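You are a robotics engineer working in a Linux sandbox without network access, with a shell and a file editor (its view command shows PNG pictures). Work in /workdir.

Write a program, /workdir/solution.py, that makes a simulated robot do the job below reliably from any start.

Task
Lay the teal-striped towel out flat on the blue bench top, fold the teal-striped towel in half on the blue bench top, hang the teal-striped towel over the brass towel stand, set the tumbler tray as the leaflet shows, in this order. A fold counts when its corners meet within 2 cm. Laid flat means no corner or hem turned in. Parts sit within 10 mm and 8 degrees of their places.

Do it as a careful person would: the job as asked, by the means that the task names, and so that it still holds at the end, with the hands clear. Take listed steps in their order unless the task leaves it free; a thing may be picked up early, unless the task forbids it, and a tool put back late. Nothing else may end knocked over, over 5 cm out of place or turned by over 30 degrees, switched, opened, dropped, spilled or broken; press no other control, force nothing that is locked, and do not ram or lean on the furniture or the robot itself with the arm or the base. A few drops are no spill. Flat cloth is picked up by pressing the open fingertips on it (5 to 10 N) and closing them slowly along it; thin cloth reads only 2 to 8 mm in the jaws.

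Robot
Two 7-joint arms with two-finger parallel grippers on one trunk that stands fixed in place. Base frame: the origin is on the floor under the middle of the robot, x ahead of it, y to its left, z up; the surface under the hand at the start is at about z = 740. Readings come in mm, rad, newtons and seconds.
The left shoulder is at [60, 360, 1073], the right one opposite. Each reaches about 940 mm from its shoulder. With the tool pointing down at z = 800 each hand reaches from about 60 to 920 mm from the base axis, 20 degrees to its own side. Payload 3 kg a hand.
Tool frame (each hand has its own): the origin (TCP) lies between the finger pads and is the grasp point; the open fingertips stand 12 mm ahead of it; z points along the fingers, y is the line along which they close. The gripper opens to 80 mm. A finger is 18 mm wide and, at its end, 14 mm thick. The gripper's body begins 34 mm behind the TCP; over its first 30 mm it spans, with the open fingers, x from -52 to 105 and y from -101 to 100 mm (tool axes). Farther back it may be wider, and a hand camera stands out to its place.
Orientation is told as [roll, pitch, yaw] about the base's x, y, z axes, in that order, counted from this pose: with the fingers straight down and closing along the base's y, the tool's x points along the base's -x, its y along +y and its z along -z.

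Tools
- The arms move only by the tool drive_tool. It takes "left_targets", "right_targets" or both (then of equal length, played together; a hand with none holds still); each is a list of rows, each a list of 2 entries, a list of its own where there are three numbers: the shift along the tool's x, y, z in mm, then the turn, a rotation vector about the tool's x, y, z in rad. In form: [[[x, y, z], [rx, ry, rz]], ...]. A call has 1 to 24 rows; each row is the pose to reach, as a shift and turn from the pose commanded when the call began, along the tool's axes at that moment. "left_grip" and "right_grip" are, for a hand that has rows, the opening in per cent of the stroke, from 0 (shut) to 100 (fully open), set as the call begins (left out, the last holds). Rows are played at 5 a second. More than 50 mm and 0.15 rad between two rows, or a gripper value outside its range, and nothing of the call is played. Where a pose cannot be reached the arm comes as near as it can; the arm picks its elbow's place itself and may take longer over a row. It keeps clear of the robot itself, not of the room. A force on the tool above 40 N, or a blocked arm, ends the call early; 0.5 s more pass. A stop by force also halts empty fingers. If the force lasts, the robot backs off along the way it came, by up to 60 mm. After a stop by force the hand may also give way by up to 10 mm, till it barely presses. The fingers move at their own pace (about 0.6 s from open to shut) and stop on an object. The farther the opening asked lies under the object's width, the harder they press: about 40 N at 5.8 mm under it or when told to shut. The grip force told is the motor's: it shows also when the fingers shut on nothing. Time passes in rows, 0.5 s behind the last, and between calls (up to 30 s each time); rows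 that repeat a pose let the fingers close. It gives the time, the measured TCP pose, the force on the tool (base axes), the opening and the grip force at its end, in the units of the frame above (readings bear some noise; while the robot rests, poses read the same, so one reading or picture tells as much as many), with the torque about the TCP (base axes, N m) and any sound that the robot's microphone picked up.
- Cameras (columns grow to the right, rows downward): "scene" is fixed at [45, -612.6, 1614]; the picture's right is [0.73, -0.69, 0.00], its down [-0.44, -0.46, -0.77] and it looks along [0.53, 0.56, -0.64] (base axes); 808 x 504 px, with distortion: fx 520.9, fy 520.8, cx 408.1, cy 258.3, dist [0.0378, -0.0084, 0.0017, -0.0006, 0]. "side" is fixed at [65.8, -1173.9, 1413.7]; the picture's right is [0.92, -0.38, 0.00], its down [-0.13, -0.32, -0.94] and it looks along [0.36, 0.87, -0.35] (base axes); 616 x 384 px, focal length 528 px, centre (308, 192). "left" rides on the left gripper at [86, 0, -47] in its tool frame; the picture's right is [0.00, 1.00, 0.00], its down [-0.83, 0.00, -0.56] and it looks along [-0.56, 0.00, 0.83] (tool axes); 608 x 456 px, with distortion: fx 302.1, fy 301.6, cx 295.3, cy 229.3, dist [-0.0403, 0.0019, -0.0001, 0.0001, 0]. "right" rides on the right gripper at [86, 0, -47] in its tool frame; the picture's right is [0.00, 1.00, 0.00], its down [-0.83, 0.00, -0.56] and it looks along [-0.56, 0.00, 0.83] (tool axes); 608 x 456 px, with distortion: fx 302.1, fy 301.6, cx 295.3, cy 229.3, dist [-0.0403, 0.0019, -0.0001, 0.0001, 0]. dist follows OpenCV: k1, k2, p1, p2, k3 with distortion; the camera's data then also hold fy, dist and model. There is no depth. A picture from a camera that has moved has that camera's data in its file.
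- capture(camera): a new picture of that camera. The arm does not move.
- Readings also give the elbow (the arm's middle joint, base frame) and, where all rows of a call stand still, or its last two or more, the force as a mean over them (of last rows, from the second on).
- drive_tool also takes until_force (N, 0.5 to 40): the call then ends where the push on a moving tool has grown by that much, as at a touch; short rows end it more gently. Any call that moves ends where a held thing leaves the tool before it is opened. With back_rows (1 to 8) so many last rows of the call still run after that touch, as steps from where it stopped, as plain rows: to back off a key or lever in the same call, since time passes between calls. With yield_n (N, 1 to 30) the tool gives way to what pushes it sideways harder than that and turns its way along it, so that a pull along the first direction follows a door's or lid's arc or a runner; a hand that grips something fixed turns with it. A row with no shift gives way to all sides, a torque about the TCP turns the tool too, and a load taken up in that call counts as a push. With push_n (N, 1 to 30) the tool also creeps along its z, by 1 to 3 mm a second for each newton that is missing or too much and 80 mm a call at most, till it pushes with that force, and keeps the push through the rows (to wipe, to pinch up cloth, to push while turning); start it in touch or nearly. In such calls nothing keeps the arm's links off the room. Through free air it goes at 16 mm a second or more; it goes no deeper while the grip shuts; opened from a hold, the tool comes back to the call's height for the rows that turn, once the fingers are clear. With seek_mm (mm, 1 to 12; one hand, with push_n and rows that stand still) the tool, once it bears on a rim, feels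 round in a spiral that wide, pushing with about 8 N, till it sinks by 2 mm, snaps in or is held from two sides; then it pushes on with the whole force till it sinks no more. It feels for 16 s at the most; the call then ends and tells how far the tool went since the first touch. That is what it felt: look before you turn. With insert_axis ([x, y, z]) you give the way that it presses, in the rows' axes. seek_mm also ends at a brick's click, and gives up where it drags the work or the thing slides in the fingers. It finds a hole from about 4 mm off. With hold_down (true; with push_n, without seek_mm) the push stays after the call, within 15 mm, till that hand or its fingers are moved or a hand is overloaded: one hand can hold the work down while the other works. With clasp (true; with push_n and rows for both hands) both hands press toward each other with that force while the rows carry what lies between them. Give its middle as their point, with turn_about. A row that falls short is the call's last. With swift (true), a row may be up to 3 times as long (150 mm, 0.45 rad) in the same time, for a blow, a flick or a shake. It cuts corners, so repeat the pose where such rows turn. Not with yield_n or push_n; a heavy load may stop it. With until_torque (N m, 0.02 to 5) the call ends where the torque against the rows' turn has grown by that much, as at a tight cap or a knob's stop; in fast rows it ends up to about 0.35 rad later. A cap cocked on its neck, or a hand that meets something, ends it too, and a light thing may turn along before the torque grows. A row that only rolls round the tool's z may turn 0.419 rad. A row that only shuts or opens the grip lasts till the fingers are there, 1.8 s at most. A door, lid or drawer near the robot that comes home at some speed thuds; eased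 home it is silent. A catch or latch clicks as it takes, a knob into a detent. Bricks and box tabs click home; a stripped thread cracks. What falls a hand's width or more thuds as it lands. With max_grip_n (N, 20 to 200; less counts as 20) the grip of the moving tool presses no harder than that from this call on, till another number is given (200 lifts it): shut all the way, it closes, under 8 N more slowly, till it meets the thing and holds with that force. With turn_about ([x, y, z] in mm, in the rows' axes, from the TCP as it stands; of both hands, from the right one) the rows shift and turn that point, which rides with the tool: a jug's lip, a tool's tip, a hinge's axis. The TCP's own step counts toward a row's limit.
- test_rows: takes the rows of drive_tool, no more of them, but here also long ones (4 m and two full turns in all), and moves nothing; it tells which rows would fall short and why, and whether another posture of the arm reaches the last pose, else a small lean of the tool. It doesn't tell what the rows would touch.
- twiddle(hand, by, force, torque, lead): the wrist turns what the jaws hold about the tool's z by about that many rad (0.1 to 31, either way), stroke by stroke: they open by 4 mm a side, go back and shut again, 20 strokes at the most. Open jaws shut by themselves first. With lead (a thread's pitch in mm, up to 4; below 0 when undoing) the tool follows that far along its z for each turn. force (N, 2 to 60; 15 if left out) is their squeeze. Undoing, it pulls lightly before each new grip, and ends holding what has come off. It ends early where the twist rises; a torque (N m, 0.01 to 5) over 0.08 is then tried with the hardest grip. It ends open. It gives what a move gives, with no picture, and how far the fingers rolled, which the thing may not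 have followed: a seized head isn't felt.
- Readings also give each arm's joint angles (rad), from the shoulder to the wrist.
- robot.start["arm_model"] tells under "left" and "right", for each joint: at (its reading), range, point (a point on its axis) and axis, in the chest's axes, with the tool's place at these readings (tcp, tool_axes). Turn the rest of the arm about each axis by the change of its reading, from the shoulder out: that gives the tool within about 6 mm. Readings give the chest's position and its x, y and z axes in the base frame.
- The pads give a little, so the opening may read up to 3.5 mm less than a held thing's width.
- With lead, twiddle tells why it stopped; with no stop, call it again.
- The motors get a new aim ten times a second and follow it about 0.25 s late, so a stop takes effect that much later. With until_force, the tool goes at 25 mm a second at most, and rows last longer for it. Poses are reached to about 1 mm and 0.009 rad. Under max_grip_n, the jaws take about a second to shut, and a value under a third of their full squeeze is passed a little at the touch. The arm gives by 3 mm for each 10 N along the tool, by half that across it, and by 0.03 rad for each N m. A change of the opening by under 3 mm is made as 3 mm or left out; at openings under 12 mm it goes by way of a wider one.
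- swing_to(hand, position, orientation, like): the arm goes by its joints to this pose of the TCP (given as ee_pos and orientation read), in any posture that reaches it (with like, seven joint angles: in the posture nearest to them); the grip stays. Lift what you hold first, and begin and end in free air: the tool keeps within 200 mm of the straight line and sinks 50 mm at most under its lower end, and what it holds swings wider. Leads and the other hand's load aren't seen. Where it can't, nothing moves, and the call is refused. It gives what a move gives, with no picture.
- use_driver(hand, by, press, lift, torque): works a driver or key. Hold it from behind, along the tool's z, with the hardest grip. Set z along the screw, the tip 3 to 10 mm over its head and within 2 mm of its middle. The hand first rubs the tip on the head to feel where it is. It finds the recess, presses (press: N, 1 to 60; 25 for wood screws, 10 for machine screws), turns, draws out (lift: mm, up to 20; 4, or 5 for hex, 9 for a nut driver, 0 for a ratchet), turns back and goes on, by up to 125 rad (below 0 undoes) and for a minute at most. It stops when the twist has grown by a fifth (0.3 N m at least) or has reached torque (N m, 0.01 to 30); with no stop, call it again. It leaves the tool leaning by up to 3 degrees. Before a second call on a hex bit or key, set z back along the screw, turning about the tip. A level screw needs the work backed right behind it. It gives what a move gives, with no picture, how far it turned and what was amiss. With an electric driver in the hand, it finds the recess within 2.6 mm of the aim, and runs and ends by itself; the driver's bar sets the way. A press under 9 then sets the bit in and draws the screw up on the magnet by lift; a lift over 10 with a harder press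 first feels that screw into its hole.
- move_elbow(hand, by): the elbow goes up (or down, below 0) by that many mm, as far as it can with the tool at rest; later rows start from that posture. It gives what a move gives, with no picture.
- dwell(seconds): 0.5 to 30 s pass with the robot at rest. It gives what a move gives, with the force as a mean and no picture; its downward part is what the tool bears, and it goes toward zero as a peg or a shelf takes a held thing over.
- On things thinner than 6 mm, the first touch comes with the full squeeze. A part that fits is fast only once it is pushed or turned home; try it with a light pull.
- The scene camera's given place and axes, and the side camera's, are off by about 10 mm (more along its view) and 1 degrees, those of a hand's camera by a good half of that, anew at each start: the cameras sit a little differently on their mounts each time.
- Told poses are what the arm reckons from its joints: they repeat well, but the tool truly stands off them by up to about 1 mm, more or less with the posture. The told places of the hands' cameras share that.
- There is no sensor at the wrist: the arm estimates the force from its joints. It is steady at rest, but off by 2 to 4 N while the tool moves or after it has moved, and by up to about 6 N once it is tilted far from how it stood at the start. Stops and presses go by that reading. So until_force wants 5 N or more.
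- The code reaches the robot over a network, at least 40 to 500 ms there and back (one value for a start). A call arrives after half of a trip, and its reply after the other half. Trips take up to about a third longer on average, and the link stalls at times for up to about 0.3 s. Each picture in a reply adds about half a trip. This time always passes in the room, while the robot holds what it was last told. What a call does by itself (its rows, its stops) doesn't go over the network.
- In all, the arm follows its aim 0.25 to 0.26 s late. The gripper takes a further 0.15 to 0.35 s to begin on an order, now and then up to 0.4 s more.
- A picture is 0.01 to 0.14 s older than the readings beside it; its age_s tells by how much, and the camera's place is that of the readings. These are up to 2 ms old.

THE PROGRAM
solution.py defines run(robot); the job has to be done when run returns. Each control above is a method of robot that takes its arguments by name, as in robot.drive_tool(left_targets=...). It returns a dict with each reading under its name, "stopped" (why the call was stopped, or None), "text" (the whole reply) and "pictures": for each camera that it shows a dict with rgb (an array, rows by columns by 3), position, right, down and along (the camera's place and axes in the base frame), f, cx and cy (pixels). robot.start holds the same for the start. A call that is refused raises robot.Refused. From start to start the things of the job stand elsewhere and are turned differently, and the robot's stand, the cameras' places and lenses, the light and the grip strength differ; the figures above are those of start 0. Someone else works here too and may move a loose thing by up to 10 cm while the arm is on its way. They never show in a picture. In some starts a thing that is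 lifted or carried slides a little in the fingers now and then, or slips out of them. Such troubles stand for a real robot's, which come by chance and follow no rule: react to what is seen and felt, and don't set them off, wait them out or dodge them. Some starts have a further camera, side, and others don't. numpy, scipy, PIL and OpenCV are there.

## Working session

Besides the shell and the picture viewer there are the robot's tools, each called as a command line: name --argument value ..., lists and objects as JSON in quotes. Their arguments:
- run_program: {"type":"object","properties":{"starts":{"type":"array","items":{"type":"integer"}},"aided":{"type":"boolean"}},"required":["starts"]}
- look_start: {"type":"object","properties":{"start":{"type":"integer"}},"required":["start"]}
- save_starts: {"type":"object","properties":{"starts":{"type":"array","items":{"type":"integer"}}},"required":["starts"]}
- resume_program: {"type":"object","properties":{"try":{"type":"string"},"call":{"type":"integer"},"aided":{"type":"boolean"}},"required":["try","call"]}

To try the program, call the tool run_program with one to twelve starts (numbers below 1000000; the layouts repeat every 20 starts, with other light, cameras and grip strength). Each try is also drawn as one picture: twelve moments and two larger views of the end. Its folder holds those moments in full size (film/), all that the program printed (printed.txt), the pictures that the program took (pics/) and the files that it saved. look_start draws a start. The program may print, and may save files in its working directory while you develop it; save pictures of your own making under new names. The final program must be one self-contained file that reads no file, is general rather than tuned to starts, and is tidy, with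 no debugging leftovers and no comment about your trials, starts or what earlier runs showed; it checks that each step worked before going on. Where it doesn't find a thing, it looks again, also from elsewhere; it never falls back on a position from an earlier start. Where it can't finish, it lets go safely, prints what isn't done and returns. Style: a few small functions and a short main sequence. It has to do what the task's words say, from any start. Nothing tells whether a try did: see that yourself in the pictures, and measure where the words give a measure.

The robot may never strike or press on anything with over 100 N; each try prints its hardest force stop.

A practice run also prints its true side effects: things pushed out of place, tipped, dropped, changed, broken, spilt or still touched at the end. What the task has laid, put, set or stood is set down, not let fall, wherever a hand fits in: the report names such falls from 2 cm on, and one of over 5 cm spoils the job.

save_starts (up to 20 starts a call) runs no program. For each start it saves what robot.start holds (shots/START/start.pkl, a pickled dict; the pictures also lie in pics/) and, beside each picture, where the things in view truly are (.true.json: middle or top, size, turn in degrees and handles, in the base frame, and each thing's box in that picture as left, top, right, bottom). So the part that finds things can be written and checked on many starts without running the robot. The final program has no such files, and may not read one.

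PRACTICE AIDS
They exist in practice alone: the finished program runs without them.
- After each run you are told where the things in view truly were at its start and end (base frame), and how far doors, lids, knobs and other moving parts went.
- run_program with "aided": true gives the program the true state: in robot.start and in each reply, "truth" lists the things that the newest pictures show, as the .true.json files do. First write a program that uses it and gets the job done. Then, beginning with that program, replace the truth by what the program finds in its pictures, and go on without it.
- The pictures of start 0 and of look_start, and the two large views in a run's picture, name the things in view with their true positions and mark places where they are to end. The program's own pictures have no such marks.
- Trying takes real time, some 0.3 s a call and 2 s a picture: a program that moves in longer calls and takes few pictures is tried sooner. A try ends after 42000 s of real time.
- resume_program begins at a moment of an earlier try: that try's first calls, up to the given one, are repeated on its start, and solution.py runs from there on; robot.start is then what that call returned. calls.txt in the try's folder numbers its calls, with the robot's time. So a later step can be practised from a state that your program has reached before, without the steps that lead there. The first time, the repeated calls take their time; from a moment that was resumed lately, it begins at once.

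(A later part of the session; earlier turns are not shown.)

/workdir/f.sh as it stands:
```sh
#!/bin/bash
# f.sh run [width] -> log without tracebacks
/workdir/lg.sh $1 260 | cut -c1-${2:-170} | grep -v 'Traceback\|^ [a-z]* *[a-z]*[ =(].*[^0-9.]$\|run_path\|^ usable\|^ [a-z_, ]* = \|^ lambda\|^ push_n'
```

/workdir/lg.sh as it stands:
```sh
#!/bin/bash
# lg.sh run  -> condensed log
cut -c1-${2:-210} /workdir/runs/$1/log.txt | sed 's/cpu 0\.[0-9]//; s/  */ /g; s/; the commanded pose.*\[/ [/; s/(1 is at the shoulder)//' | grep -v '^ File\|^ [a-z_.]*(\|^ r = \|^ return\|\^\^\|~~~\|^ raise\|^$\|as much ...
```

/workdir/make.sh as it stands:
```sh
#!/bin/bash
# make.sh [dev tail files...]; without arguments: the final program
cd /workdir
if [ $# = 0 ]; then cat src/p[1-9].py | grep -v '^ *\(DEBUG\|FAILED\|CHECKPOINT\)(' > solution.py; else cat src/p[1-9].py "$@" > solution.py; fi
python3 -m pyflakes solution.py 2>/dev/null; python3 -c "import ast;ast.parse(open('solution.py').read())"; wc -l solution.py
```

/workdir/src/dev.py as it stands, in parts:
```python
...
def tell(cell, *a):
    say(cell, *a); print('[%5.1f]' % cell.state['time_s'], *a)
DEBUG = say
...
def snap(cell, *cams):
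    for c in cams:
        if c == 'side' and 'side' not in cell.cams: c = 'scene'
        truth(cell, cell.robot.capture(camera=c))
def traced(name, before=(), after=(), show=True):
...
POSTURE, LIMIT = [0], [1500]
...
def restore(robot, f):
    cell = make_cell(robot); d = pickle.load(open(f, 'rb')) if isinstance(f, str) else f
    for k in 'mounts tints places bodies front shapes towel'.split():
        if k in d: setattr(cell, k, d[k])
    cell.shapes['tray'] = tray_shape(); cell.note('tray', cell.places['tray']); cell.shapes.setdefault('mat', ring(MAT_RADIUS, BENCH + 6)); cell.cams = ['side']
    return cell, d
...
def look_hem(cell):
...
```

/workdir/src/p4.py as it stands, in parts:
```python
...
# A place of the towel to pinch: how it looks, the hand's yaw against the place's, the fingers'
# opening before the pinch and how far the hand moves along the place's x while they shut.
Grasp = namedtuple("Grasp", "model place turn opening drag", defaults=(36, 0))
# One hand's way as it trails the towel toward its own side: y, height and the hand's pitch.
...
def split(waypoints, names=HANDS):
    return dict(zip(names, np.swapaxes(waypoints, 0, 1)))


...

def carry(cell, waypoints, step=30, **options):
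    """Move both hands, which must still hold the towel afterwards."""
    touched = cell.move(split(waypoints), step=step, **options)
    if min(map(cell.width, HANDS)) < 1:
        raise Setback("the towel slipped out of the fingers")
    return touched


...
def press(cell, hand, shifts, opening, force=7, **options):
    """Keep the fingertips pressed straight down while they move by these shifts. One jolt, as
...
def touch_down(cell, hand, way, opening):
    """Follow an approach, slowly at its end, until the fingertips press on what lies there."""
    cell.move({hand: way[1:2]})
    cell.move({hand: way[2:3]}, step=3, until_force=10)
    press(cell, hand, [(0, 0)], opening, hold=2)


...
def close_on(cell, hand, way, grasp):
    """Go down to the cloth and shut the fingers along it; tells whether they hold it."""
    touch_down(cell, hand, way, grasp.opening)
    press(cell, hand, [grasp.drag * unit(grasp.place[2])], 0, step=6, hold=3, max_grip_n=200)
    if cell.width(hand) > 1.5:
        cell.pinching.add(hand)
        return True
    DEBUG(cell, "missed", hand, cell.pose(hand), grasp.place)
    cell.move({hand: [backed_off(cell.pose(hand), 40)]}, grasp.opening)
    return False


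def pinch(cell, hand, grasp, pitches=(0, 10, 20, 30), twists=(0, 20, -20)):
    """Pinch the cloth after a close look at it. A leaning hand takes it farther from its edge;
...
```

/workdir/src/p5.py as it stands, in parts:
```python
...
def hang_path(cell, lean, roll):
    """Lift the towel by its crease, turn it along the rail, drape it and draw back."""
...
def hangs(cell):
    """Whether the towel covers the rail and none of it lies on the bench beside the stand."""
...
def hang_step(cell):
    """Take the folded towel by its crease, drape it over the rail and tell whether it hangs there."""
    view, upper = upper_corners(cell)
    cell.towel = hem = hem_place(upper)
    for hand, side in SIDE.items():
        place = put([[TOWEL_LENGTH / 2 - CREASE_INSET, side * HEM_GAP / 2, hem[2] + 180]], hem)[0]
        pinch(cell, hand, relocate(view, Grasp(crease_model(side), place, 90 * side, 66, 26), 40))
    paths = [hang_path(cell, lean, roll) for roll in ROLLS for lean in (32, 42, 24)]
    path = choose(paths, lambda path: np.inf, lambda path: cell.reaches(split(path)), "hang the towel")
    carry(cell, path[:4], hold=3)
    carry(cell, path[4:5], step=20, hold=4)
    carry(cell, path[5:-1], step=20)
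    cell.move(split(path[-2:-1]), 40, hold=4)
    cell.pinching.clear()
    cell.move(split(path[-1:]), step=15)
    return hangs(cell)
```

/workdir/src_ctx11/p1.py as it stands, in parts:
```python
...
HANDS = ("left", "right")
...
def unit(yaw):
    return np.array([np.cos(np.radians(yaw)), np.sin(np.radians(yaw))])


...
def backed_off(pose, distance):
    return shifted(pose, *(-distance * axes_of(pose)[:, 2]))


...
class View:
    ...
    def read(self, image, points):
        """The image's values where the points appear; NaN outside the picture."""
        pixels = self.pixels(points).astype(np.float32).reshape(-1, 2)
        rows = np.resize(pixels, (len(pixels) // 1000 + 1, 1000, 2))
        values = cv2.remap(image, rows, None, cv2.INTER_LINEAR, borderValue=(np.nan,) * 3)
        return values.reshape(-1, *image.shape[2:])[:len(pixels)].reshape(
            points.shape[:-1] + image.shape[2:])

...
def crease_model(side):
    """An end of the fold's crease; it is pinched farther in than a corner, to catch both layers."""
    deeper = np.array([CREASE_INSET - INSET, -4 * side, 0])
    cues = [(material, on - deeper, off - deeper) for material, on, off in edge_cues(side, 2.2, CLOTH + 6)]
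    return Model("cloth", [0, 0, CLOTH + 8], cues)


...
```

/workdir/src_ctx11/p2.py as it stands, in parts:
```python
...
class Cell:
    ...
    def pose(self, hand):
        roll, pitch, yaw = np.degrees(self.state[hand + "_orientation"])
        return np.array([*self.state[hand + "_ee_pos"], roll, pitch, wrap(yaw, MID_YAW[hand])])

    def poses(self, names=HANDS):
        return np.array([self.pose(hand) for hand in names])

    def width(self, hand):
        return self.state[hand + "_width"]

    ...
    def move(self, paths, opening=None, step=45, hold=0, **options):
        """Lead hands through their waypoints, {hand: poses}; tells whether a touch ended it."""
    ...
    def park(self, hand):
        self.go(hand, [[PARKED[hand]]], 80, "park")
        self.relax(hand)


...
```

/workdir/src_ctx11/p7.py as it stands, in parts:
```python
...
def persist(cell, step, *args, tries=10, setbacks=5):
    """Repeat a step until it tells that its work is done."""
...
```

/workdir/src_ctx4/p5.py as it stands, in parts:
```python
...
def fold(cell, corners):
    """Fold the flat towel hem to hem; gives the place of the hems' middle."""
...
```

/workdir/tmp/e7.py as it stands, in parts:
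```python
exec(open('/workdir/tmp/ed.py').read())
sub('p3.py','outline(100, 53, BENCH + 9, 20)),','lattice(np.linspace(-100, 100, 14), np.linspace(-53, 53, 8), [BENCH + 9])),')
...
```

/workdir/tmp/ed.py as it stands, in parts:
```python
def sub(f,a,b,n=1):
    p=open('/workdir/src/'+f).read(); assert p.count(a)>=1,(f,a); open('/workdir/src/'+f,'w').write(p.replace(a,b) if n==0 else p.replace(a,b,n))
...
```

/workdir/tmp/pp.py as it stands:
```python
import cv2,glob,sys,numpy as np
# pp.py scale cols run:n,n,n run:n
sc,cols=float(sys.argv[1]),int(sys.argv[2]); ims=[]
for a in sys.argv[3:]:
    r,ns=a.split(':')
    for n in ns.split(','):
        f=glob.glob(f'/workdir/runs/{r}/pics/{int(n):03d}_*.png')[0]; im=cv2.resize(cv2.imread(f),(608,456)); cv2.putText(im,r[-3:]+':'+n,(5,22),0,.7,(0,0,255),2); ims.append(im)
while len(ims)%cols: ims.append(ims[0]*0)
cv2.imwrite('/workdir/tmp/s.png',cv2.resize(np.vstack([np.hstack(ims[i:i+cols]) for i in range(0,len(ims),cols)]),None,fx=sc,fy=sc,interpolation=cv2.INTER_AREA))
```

View /workdir/runs/091_start853/film.png

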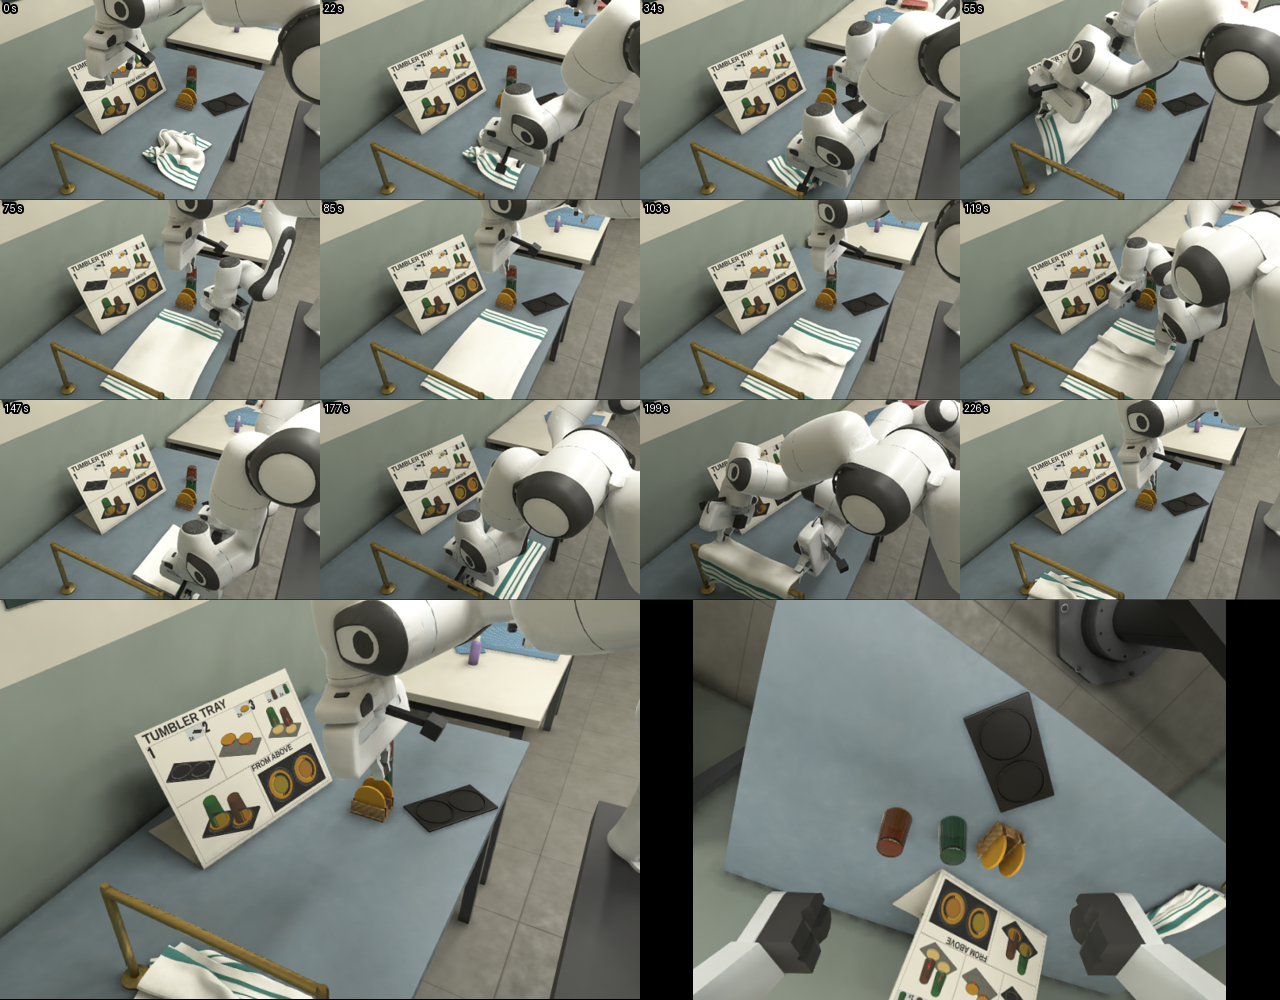

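```bash
cd /workdir && awk '$2>178 && $2<210' runs/091_start853/calls.txt; cat > src/t.py <<'E'
def tr(cell, tag):
    for c in ('scene', 'left', 'right'):
        for t in cell.robot.capture(camera=c).get('truth') or []:
            if 'own_corners' in t and c == 'scene':
                o = np.array(t['own_corners']); tell(cell, tag, c, o.ravel(), o[0] - o[3], o[1] - o[2])
def run(robot):
    cell, d = restore(robot, '/workdir/runs/091_start853/fold.pkl'); cell.state = dict(robot.start)
    tell(cell, cell.poses(), cell.width('left'), cell.width('right')); tr(cell, 'held')
    cell.move(split([cell.poses()]), 40, hold=4); tr(cell, 'open')
    cell.move(split([np.array([backed_off(p, 70) for p in cell.poses()])]), step=15); tr(cell, 'off')
E
./make.sh src/dev.py src/t.py
```

```text
125 179.9 s drive_tool
126 181.1 s drive_tool
127 183.2 s drive_tool
128 183.3 s test_rows
129 187.5 s drive_tool
130 191.5 s drive_tool
131 194.8 s drive_tool
132 199.0 s drive_tool
133 200.6 s drive_tool
134 202.1 s drive_tool
135 202.2 s test_rows
136 206.4 s drive_tool
137 206.6 s test_rows
1783 solution.py
```

resume_program --try "091_start853" --call 132 --aided true

```text
start 853: the program ran to its end; ended at 204 s after 11 calls; force stops 0; side effects: none; picture: runs/092_start853/film.png
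truly, at the start (base frame, mm): 
truly, at the end (base frame, mm): 
[199.0] [[ 731.  344.  955.  -32.    3. -180.]
 [ 474.  337.  943.   75.    0.   -7.]] 7.8 3.9
```

```bash
cd /workdir && python3 tmp/pp.py 0.75 3 092_start853:$(ls runs/092_start853/pics | grep png | cut -c1-3 | tr '\n' ',' | sed 's/,$//')
```

```text
(no output)
```

View /workdir/tmp/s.png

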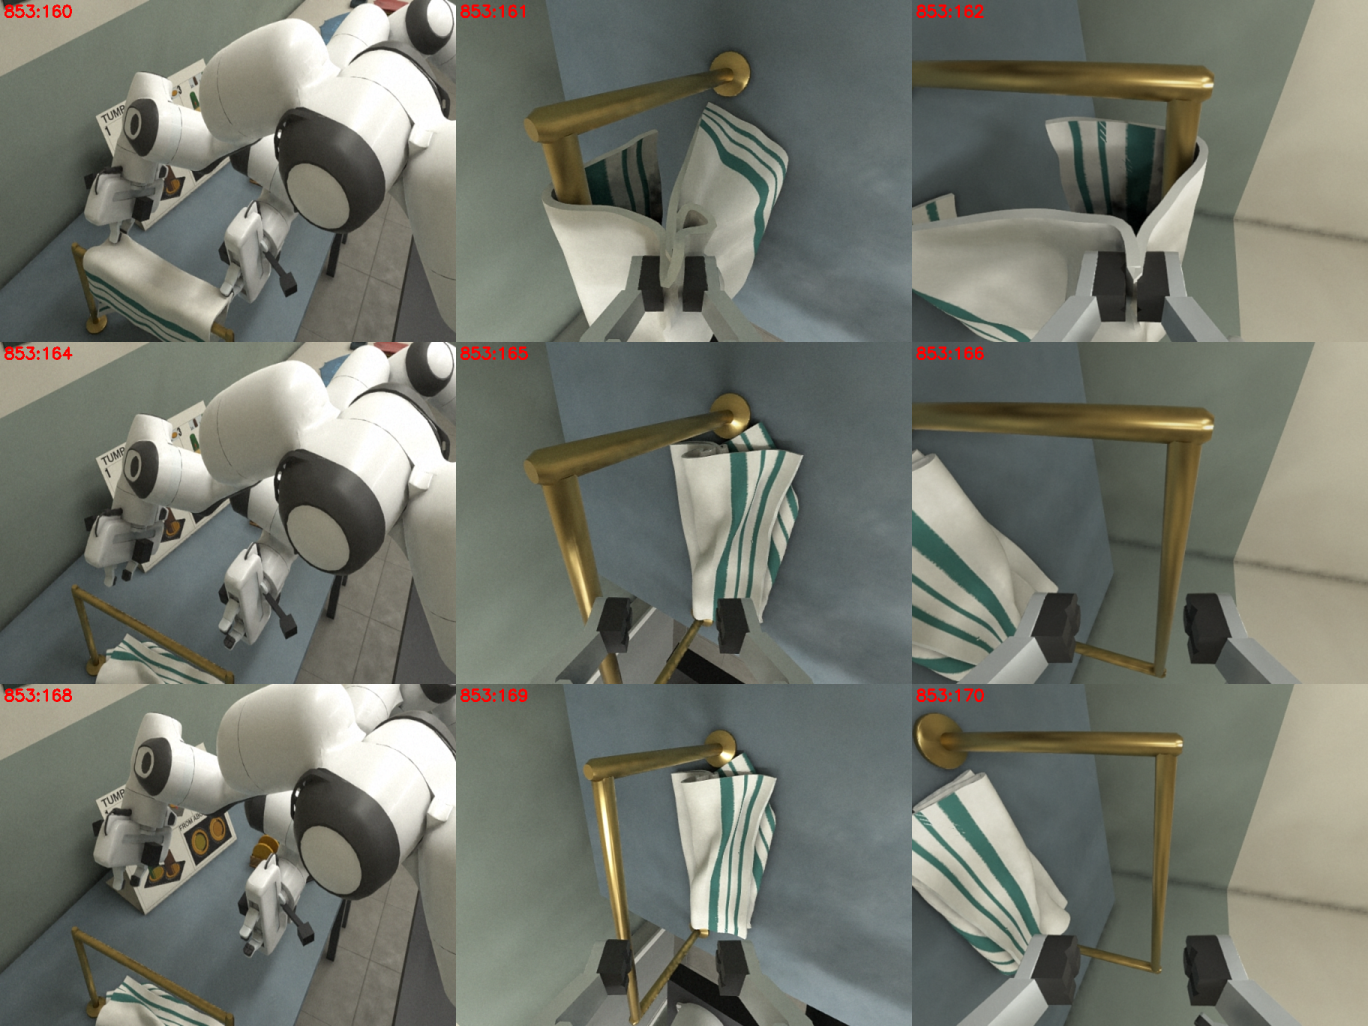

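```bash
cd /workdir && cat > src/t.py <<'E'
def run(robot):
    cell, d = restore(robot, '/workdir/runs/091_start853/fold.pkl'); cell.state = dict(robot.start)
    def f(tag): np.set_printoptions(precision=1); tell(cell, tag, cell.pose('right'), np.array(cell.state['right_contact_force']), cell.width('left'), cell.width('right')); snap(cell, 'right')
    f('touched')
    press(cell, 'right', [(0, 0)], 66, hold=2); f('pressed')
    press(cell, 'right', [26 * unit(185.6)], 0, step=6, hold=3, max_grip_n=200); f('shut')
    path = hang_path(cell, 32, 75)
    carry(cell, path[:1]); f('lift'); snap(cell, 'left')
    carry(cell, path[1:4]); f('turn')
E
./make.sh src/dev.py src/t.py; for r in 061 068 081 088; do for f in runs/${r}_*/log.txt; do sed -n '/CHECKPOINT fold/,/CHECKPOINT hang/p' $f | grep "pinch right\|stop/sound\|missed" | sed -E 's/.*pinch right L \[[^]]*\] ([0-9.]*) R \[[^]]*\] ([0-9.]*).*/\1,\2/; s/.*stop.sound.*\((.*) hand.*/STOP-\1/' | tr '\n' ' '; echo -n '| '; done; echo; done
```

```text
1782 solution.py
[223.0] pinch right  L [492. 244. 759.   0.  -0. -91.] 12.6 R [490. -17. 759.  -0.  -0.  94.] 13.9 cpu 0.2 | [154.5] pinch right  L [507. 199. 759.  -0.  -0. -93.] 10.7 R [508. -60. 759.   0.  -0.  92.] 11.1 cpu 0.2 | [158.8] pinch right  L [523. 299. 759.   0.  -0. -94.] 12.2 R [524.  41. 760.  -0.  -0.  92.] 12.9 cpu 0.2 | [202.3] pinch right  L [452.  94. 759.   0.  -0. -95.] 9.7 R [ 451. -164.  761.   -0.    0.   95.] 10.4 cpu 0.2 | [248.6] pinch right  L [456. 174. 759.  -0.  -0. -92.] 10.3 R [455. -88. 758.  -0.   0.  94.] 10.5 cpu 0.2 | [646.5] pinch right  L [480. 341. 760.   0.  -0. -92.] 9.3 R [478.  80. 758.   0.  -0.  96.] 10.8 cpu 0.2 | [194.7] pinch right  L [498. 300. 758.   0.   0. -96.] 11.5 R [502.  41. 759.  -0.   0.  97.] 13.0 cpu 0.2 | [400.8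] pinch right  L [525. 268. 760.   0.  -0. -94.] 11.1 R [530.   9. 759.   0.  -0.  95.] 12.1 cpu 0.2 | [232.2] pinch right  L [527. 289. 758.   0.  -0. -96.] 10.5 R [516.  31. 759.  -0.  -0.  93.] 10.5 cpu 0.2 | [211.4] pinch right  L [454. 100. 759.   0.  -0. -92.] 10.9 R [ 457. -163.  759.   -0.    0.   96.] 10.1 cpu 0.2 | [254.5] pinch right  L [495. 319. 759.   0.   0. -94.] 12.9 R [492.  64. 761.   0.  10.  95.] 14.0 cpu 0.3 | [189.1] pinch right  L [490. 296. 759.   0.  -0. -94.] 11.5 R [492.  37. 760.   0.   0.  96.] 12.0 cpu 0.4 | 
[242.8] pinch right  L [564. 245. 760.   0.   0. -92.] 9.7 R [557. -12. 759.  -0.  -1. 100.] 11.6 cpu 0.2 | [454.7] pinch right  L [658. 247. 759.   0.  -0. -93.] 10.2 R [651.  -9. 759.   0.   0.  96.] 10.6 cpu 0.1 | [208.8] pinch right  L [445. 101. 759.   0.   0. -94.] 12.0 R [ 435. -159.  759.   -0.    0.   94.] 12.2 cpu 0.1 | [213.2] pinch right  L [460. 199. 759.  -0.   0. -92.] 13.2 R [449. -63. 759.  -0.  -0.  94.] 13.9 cpu 0.1 | [615.0] pinch right  L [491. 320. 759.   0.   0. -91.] 11.2 R [476.  66. 760.   0.  10.  93.] 10.8 cpu 0.2 | [206.4] pinch right  L [449.  94. 759.   0.  -0. -95.] 8.4 R [ 440. -166.  759.   -0.   -0.   97.] 10.4 cpu 0.1 | [180.8] pinch right  L [556. 247. 759.  -0.  -0. -94.] 10.1 R [549.  -8. 759.  -0.   0. 100.] 12.1 cpu 0.2 | [175.8] pinch right  L [552. 245. 759.   1.  -0. -93.] 11.9 R [539. -13. 759.  -0.  -0.  96.] 12.9 cpu 0.2 | [170.5] pinch right  L [513. 197. 759.  -0.  -0. -93.] 11.6 R [503. -58. 759.  -0.  -0.  93.] 11.0 cpu 0.1 | [174.0] pinch right  L [460. 205. 759.   0.   0. -92.] 11.2 R [451. -58. 759.  -1.   0.  97.] 10.6 cpu 0.1 | [184.3] pinch right  L [464. 204. 758.  -0.  -0. -92.] 10.5 R [452. -52. 759.  -0.  -0.  93.] 10.2 cpu 0.1 | [170.0] pinch right  L [446. 147. 759.   0.  -0.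 -92.] 12.2 R [ 441. -109.  759.   -0.   -0.   95.] 12.4 cpu 0.1 | 
[180.9] pinch right  L [490. 223. 759.   0.  -0. -96.] 12.6 R [479. -35. 760.  -0.  -0.  93.] 13.3 cpu 0.2 | | [168.8] pinch right  L [513. 193. 759.   0.   0. -95.] 9.2 R [513. -62. 759.  -0.  -0.  92.] 10.8 cpu 0.1 | [225.7] pinch right  L [668. 242. 759.  -0.  -0. -95.] 11.7 R [663. -14. 761.  -0.   0.  92.] 9.4 cpu 0.2 | [183.5] pinch right  L [522. 290. 758.   0.  -0. -95.] 11.9 R [510.  32. 759.  -0.  -0.  90.] 12.6 cpu 0.2 | [194.0] pinch right  L [451.  94. 760.  -0.  -0. -92.] 9.0 R [ 447. -158.  759.    0.   -0.   97.] 11.5 cpu 0.3 | [217.1] pinch right  L [455.  94. 759.   0.   0. -94.] 10.4 R [ 442. -164.  758.   -0.   -0.   94.] 12.5 cpu 0.2 | [190.7] pinch right  L [471. 189. 759.   0.   0. -96.] 11.9 R [466. -65. 758.   0.   0.  92.] 11.9 cpu 0.1 | [451.9] pinch right  L [458. 179. 759.   0.  -0. -95.] 12.9 R [448. -81. 759.  -0.  -0.  93.] 14.0 cpu 0.2 | [211.7] pinch right  L [502. 307. 760.   0.   0. -95.] 11.5 R [486.  55. 760.   0.  10.  94.] 12.7 cpu 0.2 | [192.3] pinch right  L [454.  98. 759.   0.  -0. -95.] 12.9 R [ 446. -162.  759.    0.    0.   94.] 13.8 cpu 0.1 | [391.9] pinch right  L [494. 292. 759.   0.   0. -91.] 14.4 R [489.  33. 760.  -0.  10.  91.] 12.2 cpu 0.2 | 
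[335.6] pinch right  L [522. 291. 759.  -0.  -0. -95.] 10.6 R [518.  32. 760.  -0.  -0.  94.] 8.7 cpu 0.1 | [188.1] pinch right  L [570. 242. 759.   0.  -0. -93.] 10.5 R [565. -15. 759.  -0.  -0.  93.] 10.5 cpu 0.1 | [302.6] pinch right  L [573. 244. 759.   0.  -0. -94.] 11.4 R [566. -10. 759.  -0.  -0.  92.] 10.1 cpu 0.2 | [191.6] pinch right  L [506. 194. 759.  -0.  -0. -93.] 10.8 R [503. -62. 759.   0.  -1.  91.] 8.1 cpu 0.1 | [218.9] pinch right  L [462. 210. 759.  -0.   0. -92.] 10.4 R [462. -47. 759.  -0.  -0.  97.] 11.2 cpu 0.1 | [182.9] pinch right  L [517. 300. 759.   0.  -0. -93.] 10.9 R [517.  42. 759.  -1.  -0.  93.] 9.6 cpu 0.1 | [218.2] pinch right  L [462. 212. 759.   0.  -0. -93.] 11.0 R [463. -46. 759.   0.  -1.  94.] 13.1 cpu 0.2 | [205.0] pinch right  L [454. 148. 759.   0.   0. -96.] 12.8 R [ 447. -112.  760.   -0.   -0.   92.] 10.1 cpu 0.1 | [247.3] pinch right  L [494. 220. 759.   0.  -0. -94.] 12.0 R [487. -39. 759.  -0.  -0.  93.] 11.4 cpu 0.1 | [285.4] pinch right  L [570. 245. 759.   0.   0. -93.] 11.8 R [572. -11. 759.  -0.  -0.  95.] 12.7 cpu 0.1 | [206.1] pinch right  L [498. 314. 758.   0.   0. -94.] 12.9 R [486.  57. 760.  -1.   9.  95.] 12.9 cpu 0.1 | [180.8] pinch right  L [494. 292. 759.   0.   0. -95.] 11.2 R [487.  34. 759.  -0.  -0.  92.] 12.0 cpu 0.2 | 
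```

resume_program --try "091_start853" --call 125

```text
start 853: the program ran to its end; ended at 192 s after 11 calls; force stops 0; side effects: service towel is still touched; picture: runs/093_start853/film.png
truly, at the start (base frame, mm): 
truly, at the end (base frame, mm): 
[179.9] touched [576.7  -4.8 768.4  -0.4  -0.2  95.4] [0.7 1.1 3.2] 10.5 65.5
[181.2] pressed [575.8  -6.7 767.5  -0.3  -0.1  95.4] [0.4 0.7 6.7] 10.5 65.5
[183.5] shut [549.7  -8.6 761.1   0.1  -0.3  95.3] [3.2 2.  5.3] 10.5 3.9
[185.7] lift [519.5  -6.5 947.4   0.1   0.4  88.6] [1.8 1.1 1.8] 8.6 3.9
[191.9] turn [ 474.2  250.2 1185.    74.6    0.    -7.2] [-0.8  1.2 -0.4] 8.2 3.9
```

```bash
cd /workdir && python3 tmp/pp.py 0.75 3 093_start853:$(ls runs/093_start853/pics | grep png | cut -c1-3 | tr '\n' ',' | sed 's/,$//')
```

```text
(no output)
```

View /workdir/tmp/s.png

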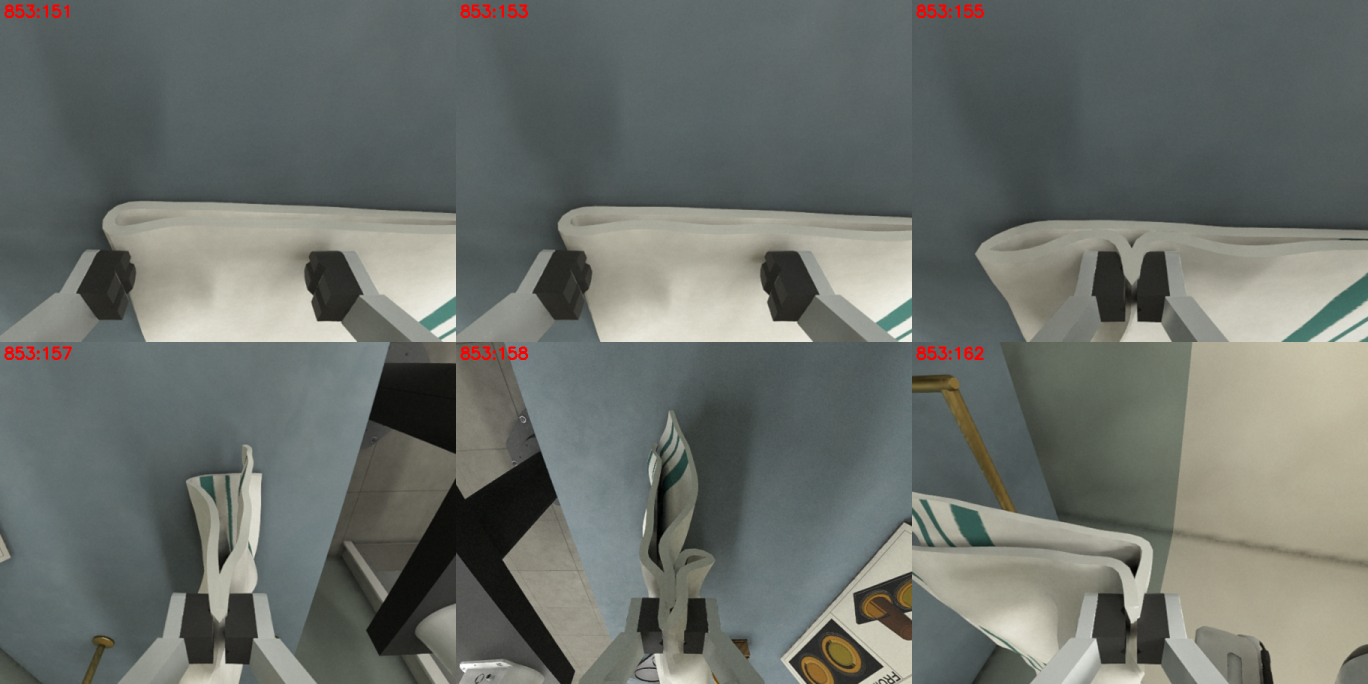

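```bash
cd /workdir && python3 - <<'E'
exec(open('/workdir/tmp/ed.py').read())
sub('p4.py','''# opening before the pinch and how far the hand moves along the place's x while they shut.
Grasp = namedtuple("Grasp", "model place turn opening drag", defaults=(36, 0))''','''# opening before the pinch, how far the hand moves along the place's x while they shut, and the
# least thickness that they must then hold.
Grasp = namedtuple("Grasp", "model place turn opening drag least", defaults=(36, 0, 1.5))''')
sub('p4.py','''    if cell.width(hand) > 1.5:
        cell.pinching.add(hand)
        return True
    DEBUG(cell, "missed", hand, cell.pose(hand), grasp.place)
''','''    if cell.width(hand) > grasp.least:
        cell.pinching.add(hand)
        return True
    DEBUG(cell, "missed", hand, cell.pose(hand), grasp.place, cell.width(hand))
    if cell.width(hand) > 1.5:             # too few layers: spread out again what was gathered
        press(cell, hand, [-drag], grasp.opening, step=6, hold=2)
''')
sub('p4.py','''    touch_down(cell, hand, way, grasp.opening)
    press(cell, hand, [grasp.drag * unit(grasp.place[2])], 0,''','''    drag = grasp.drag * unit(grasp.place[2])
    touch_down(cell, hand, way, grasp.opening)
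    press(cell, hand, [drag], 0,''')
sub('p4.py','def carry(cell, waypoints, step=30, **options):','def carry(cell, waypoints, step=30, least=1, **options):')
sub('p4.py','if min(map(cell.width, HANDS)) < 1:','if min(map(cell.width, HANDS)) < least:')
sub('p5.py','90 * side, 66, 26), 40))','90 * side, 66, 26, 6.5), 40))')
sub('p5.py','''    carry(cell, path[:4], hold=3)
    carry(cell, path[4:5], step=20, hold=4)
''','''    carry(cell, path[:4], least=5, hold=3)
    DEBUG(cell, "carried", cell.width("left"), cell.width("right"), cell.pose("right"))
    carry(cell, path[4:5], step=20, least=5, hold=4)
''')
E
cat > src/t.py <<'E'
def run(robot):
    global touch_down
    cell, d = restore(robot, '/workdir/runs/091_start853/fold.pkl'); cell.state = dict(robot.start)
    cell.pinching.add('left')
    def f(tag): tell(cell, tag, cell.pose('right'), np.array(cell.state['right_contact_force']), cell.width('left'), cell.width('right')); snap(cell, 'right')
    grasp = Grasp(crease_model(-1), np.array([575.2, -6.6, 185.6]), -90, 66, 26, 6.5)
    td = touch_down; touch_down = lambda cell, hand, way, opening: press(cell, hand, [(0, 0)], opening, hold=2)
    ok = close_on(cell, 'right', None, grasp); touch_down = td; f('first %s' % ok)
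    if not ok: pinch(cell, 'right', grasp); f('second')
    path = hang_path(cell, 32, 75)
    carry(cell, path[:4], least=5, hold=3); f('turn')
    carry(cell, path[4:5], step=20, least=5, hold=4)
    carry(cell, path[5:-1], step=20); f('draped')
    cell.move(split(path[-2:-1]), 40, hold=4)
    cell.pinching.clear()
    cell.move(split(path[-1:]), step=15)
    cell.park('right'); look_hem(cell); hangs(cell)
E
./make.sh src/dev.py src/t.py; awk '$2>212 && $2<215' runs/091_start853/calls.txt
```

```text
1795 solution.py
139 213.8 s drive_tool
140 213.8 s capture
141 214.0 s test_rows
```

resume_program --try "091_start853" --call 125

```text
start 853: the program ran to its end; ended at 234 s after 37 calls; force stops 0; side effects: none; picture: runs/094_start853/film.png
truly, at the start (base frame, mm): 
truly, at the end (base frame, mm): 
[186.5] first False [574.  -7. 797.   0.  -0.  95.] [ 2.  1. -0.] 10.5 65.5
[197.1] second [571.  -4. 759.  -0.   0.  97.] [2. 1. 8.] 10.5 9.0
[205.3] turn [ 476.  250. 1184.   75.    0.   -7.] [-2.  2. -1.] 8.2 7.8
[213.0] draped [478. 338. 943.  75.  -0.  -7.] [-1.  2.  1.] 7.8 7.4
```

```bash
cd /workdir && cat > tmp/all.sh <<'E'
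#!/bin/bash
cd /workdir; python3 tmp/pp.py ${2:-0.6} ${3:-4} $1:$(ls runs/$1/pics | grep "${4:-}.png" | grep -v ^000 | cut -c1-3 | head -${5:-16} | tr '\n' ',' | sed 's/,$//')
E
chmod +x tmp/all.sh; tmp/all.sh 094_start853; cat runs/094_start853/log.txt | cut -c1-160
```

```text
[183.7] missed right [550.  -9. 761.  -0.  -0.  95.] [575.  -7. 186.] 3.9
[186.5] first False [574.  -7. 797.   0.  -0.  95.] [ 2.  1. -0.] 10.5 65.5
    locate cloth [575.  -7. 186.] 30 -> [595.4  -1.  187.4] 1.00
    locate cloth [595.  -1. 187.] 30 -> [595.4  -1.  187.4] 1.00
[197.1] second [571.  -4. 759.  -0.   0.  97.] [2. 1. 8.] 10.5 9.0
[205.3] turn [ 476.  250. 1184.   75.    0.   -7.] [-2.  2. -1.] 8.2 7.8
    [213.0] posture driv right [478. 338. 943.] [75. -0. -7.] off -131 [0.4, 1.0, 0.9, 1.4, 2.1, 0.2, -1.3]
[213.0] draped [478. 338. 943.  75.  -0.  -7.] [-1.  2.  1.] 7.8 7.4
    [214.7] posture driv right [477. 337. 943.] [75. -0. -7.] off -131 [0.4, 1.0, 0.9, 1.4, 2.1, 0.2, -1.3]
    [216.2] posture driv right [469. 269. 962.] [75.  0. -7.] off -155 [0.2, 0.9, 1.0, 1.7, 2.2, 0.3, -1.4]
[227.3] hem look [612. 585. 973.   0. -36. -90.]
[233.8] hangs 1.00
```

View /workdir/tmp/s.png

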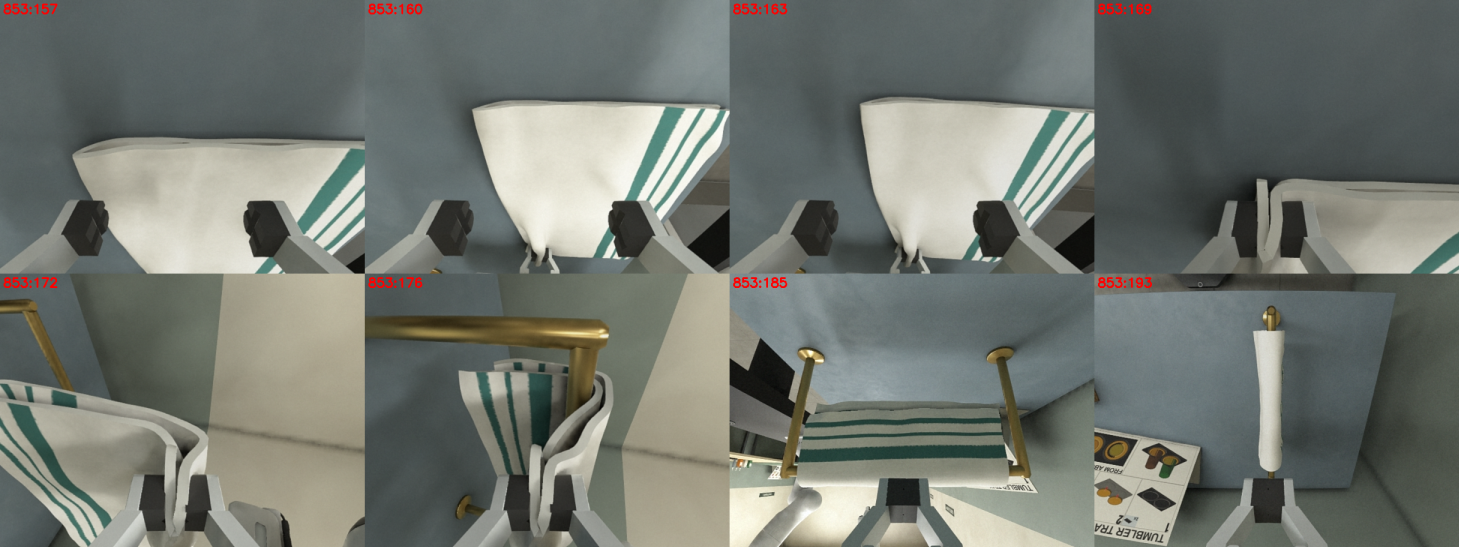

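```bash
cd /workdir && cat > src/t.py <<'E'
for n in 'plan_flat pinch slide trail spread put_down lay_down untuck smooth take_any_end take_near_edge hem_shift plan_fold'.split(): traced(n)
def run(robot):
    cell, d = restore(robot, '/workdir/runs/091_start853/fold.pkl'); cell.state = dict(robot.start)
    cell.lifts = ['corners']; cell.setbacks = 2; LIMIT[0] = 600
    try: persist(cell, flat_step, tries=20); tell(cell, 'flat')
    except Exception as e: print(repr(e))
E
./make.sh src/dev.py src/t.py
```

```text
1784 solution.py
```

resume_program --try "091_start853" --call 139

```text
start 853: the program ran to its end; ended at 600 s after 226 calls; force stops 0; side effects: service towel is still touched; picture: runs/095_start853/film.png
truly, at the start (base frame, mm): 
truly, at the end (base frame, mm): 
RuntimeError('dev time limit')
```

```bash
cd /workdir && ./f.sh 095_start853 150 | grep -v "locate\|posture" | head -60; tmp/all.sh 095_start853 0.6 4 left 12
```

```text
[217.5] flat [0.37, 0.05, 0.39, 0.0] [275. 318. 318. 0.] [584. 424. 617. 262. 499. 414. 0. 0.]
[217.5] edge 1 [613. 439. -99.] 0.32 0.00 0.00 0.23 725 0
[217.5] edge 1 [ 530. 424. -120.] 0.29 0.00 0.00 0.11 725 0
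[217.5] edge 1 [767. 345. 60.] 0.45 0.00 0.00 0.05 725 0
[217.5] edge 1 [484. 338. 70.] 0.41 0.00 0.00 0.01 725 0
[217.5] edge -1 [787. 434. -85.] 0.43 0.00 0.00 0.25 725 0
[217.5] edge -1 [614. 436. -66.] 0.34 0.00 0.00 0.22 725 0
[217.5] edge -1 [497. 336. 96.] 0.79 0.00 0.00 0.04 725 0
[217.5] edge -1 [767. 345. 59.] 0.41 0.00 0.00 0.05 725 0
[217.5] plan_flat diagonal [536. 84. 0.] L [ 295. 122. 1125. 0. 2. 0.] 0.0 R [ 420. -450. 1120. -0. -0. 32.] 80.0 
[243.7] pinch left L [752. 331. 755. 0. 20. -45.] 8.2 R [ 420. -450. 1120. -0. -0. 32.] 80.0 
[243.7] take_any_end left L [752. 331. 755. 0. 20. -45.] 8.2 R [ 420. -450. 1120. -0. -0. 32.] 80.0 
[259.5] trail left L [496. 259. 840. 0. -0. -90.] 3.9 R [ 420. -450. 1120. -0. -0. 32.] 80.0 
[277.8] pinch right L [496. 259. 840. 0. -0. -90.] 3.9 R [500. 59. 764. -0. -0. 144.] 8.2 
[284.0] put_down L [475. 259. 808. 0. 0. -90.] 43.7 R [500. 59. 763. -0. -0. 144.] 8.2 
[302.4] trail right L [ 422. 450. 1120. 0. 0. -33.] 80.0 R [496. -61. 840. 0. 0. 90.] 7.0 
[316.6] pinch left L [ 553. 180. 757. 1. 0. -115.] 4.3 R [495. -61. 840. 0. 0. 90.] 7.0 
[331.9] spread L [434. 303. 771. 1. 24. -90.] 4.3 R [ 435. -135. 771. -1. 0. 90.] 6.6 
[347.1] flat [0.42, 0.94, 0.87, 0.88] [186. 144. 186. 139.] [ 558. 204. 392. -117. 621. 169. 521. -165.]
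[347.1] edge 1 [ 538. 218. -112.] 0.38 0.91 0.88 0.94 647 1082
[347.1] edge 1 [ 610. 174. -111.] 0.38 0.91 0.87 0.92 647 1082
[347.1] edge 1 [ 523. -164. 89.] 0.60 0.87 0.98 0.97 1082 647
[347.1] edge 1 [ 418. -127. 46.] 0.41 0.87 0.81 0.95 1082 647
[347.1] edge -1 [ 621. 169. -120.] 0.87 0.60 0.87 0.87 647 1082
[347.1] edge -1 [ 570. 199. -133.] 0.37 0.39 0.87 0.95 647 1082
[347.1] edge -1 [ 390. -117. 74.] 0.91 0.39 0.98 0.44 1082 647
[347.1] edge -1 [ 453. -174. 114.] 0.53 0.00 0.85 0.82 344 0
[347.1] plan_flat edge [546. 104. 0.] L [ 445. 84. 1125. 0. 2. 0.] 0.0 R [ 420. -451. 1119. 0. 0. 32.] 80.0 
[359.5] pinch left L [ 617. 166. 757. 0. 0. -122.] 4.3 R [ 420. -451. 1119. 0. 0. 32.] 80.0 
[375.2] pinch right L [ 617. 166. 757. 0. 0. -122.] 4.3 R [ 514. -152. 761. -1. 20. 119.] 7.4 
[389.3] spread L [443. 323. 772. -0. 38. -90.] 3.9 R [ 445. -116. 770. -0. 0. 90.] 4.3 
[402.9] flat [0.9, 0.49, 0.86, 0.47] [ 74. 183. 72. 183.] [ 402. 339. 415. -108. 622. 278. 488. -89.]
[402.9] edge 1 [397. 337. -77.] 0.71 0.42 0.92 0.59 318 940
[402.9] edge 1 [495. 300. -90.] 0.38 0.42 0.92 0.97 1089 940
[402.9] edge 1 [513. -87. 94.] 0.35 0.88 0.91 0.95 940 1089
[402.9] edge 1 [ 409. -116. 67.] 0.29 0.88 0.82 0.92 940 1089
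[402.9] edge -1 [623. 278. -99.] 0.88 0.35 0.86 0.91 1089 940
[402.9] edge -1 [389. 338. -73.] 0.54 0.35 0.92 0.34 318 940
[402.9] edge -1 [ 414. -117. 76.] 0.42 0.70 0.93 0.72 940 318
[402.9] edge -1 [ 484. -103. 143.] 0.33 0.00 0.00 0.19 940 0
[402.9] plan_flat edge [546. 104. 0.] L [ 455. 103. 1124. 0. 2. 0.] 0.0 R [ 420. -451. 1119. 0. -0. 32.] 80.0 
[415.8] pinch left L [621. 276. 756. -0. 0. -98.] 4.3 R [ 420. -450. 1119. 0. -0. 32.] 80.0 
[431.0] pinch right L [621. 276. 756. -0. 0. -98.] 4.3 R [515. -80. 762. -1. 10. 151.] 2.3 
[445.1] spread L [443. 323. 772. -0. 39. -90.] 4.3 R [ 445. -116. 772. -0. 0. 90.] 2.3 
[457.9] flat [0.85, 0.4, 0.86, 0.86] [ 76. 73. 149. 149.] [ 410. 349. 472. -144. 578. 280. 679. 7.]
[457.9] plan_flat diagonal [536. 84. 0.] L [ 453. 103. 1126. -0. 2. 0.] 0.0 R [ 417. -450. 1119. -0. -0. 33.] 80.0 
[471.5] pinch left L [406. 328. 757. 0. 20. -52.] 6.2 R [ 420. -450. 1120. -0. -0. 33.] 80.0 
[471.5] take_any_end left L [406. 328. 757. 0. 20. -52.] 6.2 R [ 420. -450. 1120. -0. -0. 33.] 80.0 
[487.5] trail left L [496. 259. 841. 0. 0. -90.] 4.7 R [ 420. -450. 1120. 0. 0. 32.] 80.0 
[501.9] pinch right L [496. 259. 841. 0. 0. -90.] 4.7 R [514. -26. 755. -0. -0. 83.] 5.1 
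[507.7] put_down L [473. 260. 807. -0. 0. -90.] 43.7 R [513. -26. 755. -0. -0. 83.] 5.1 
[525.2] trail right L [ 422. 450. 1119. -0. 0. -32.] 80.0 R [495. -61. 840. -0. 0. 90.] 5.1 
[544.0] pinch left L [ 505. 216. 756. 0. -0. -144.] 4.7 R [495. -62. 840. -0. 0. 90.] 5.1 
[559.3] spread L [433. 304. 773. -0. 25. -90.] 4.7 R [ 434. -136. 771. -1. -0. 90.] 4.7 
[568.6] flat [0.51, 0.42, 0.79, 0.9] [243. 33. 243. 80.] [ 446. 348. 425. -157. 433. 340. 620. -45.]
[568.6] edge 1 [432. 339. -52.] 0.43 0.37 0.90 0.96 315 583
[568.6] edge 1 [404. -76. -79.] 0.33 0.00 0.00 0.00 811 0
[568.6] edge 1 [619. -45. 105.] 0.89 0.67 0.90 0.98 583 315
[568.6] edge 1 [552. -63. 117.] 0.35 0.66 0.89 0.97 583 315
[568.6] edge -1 [435. 340. -43.] 0.67 0.89 0.80 0.95 315 583
```

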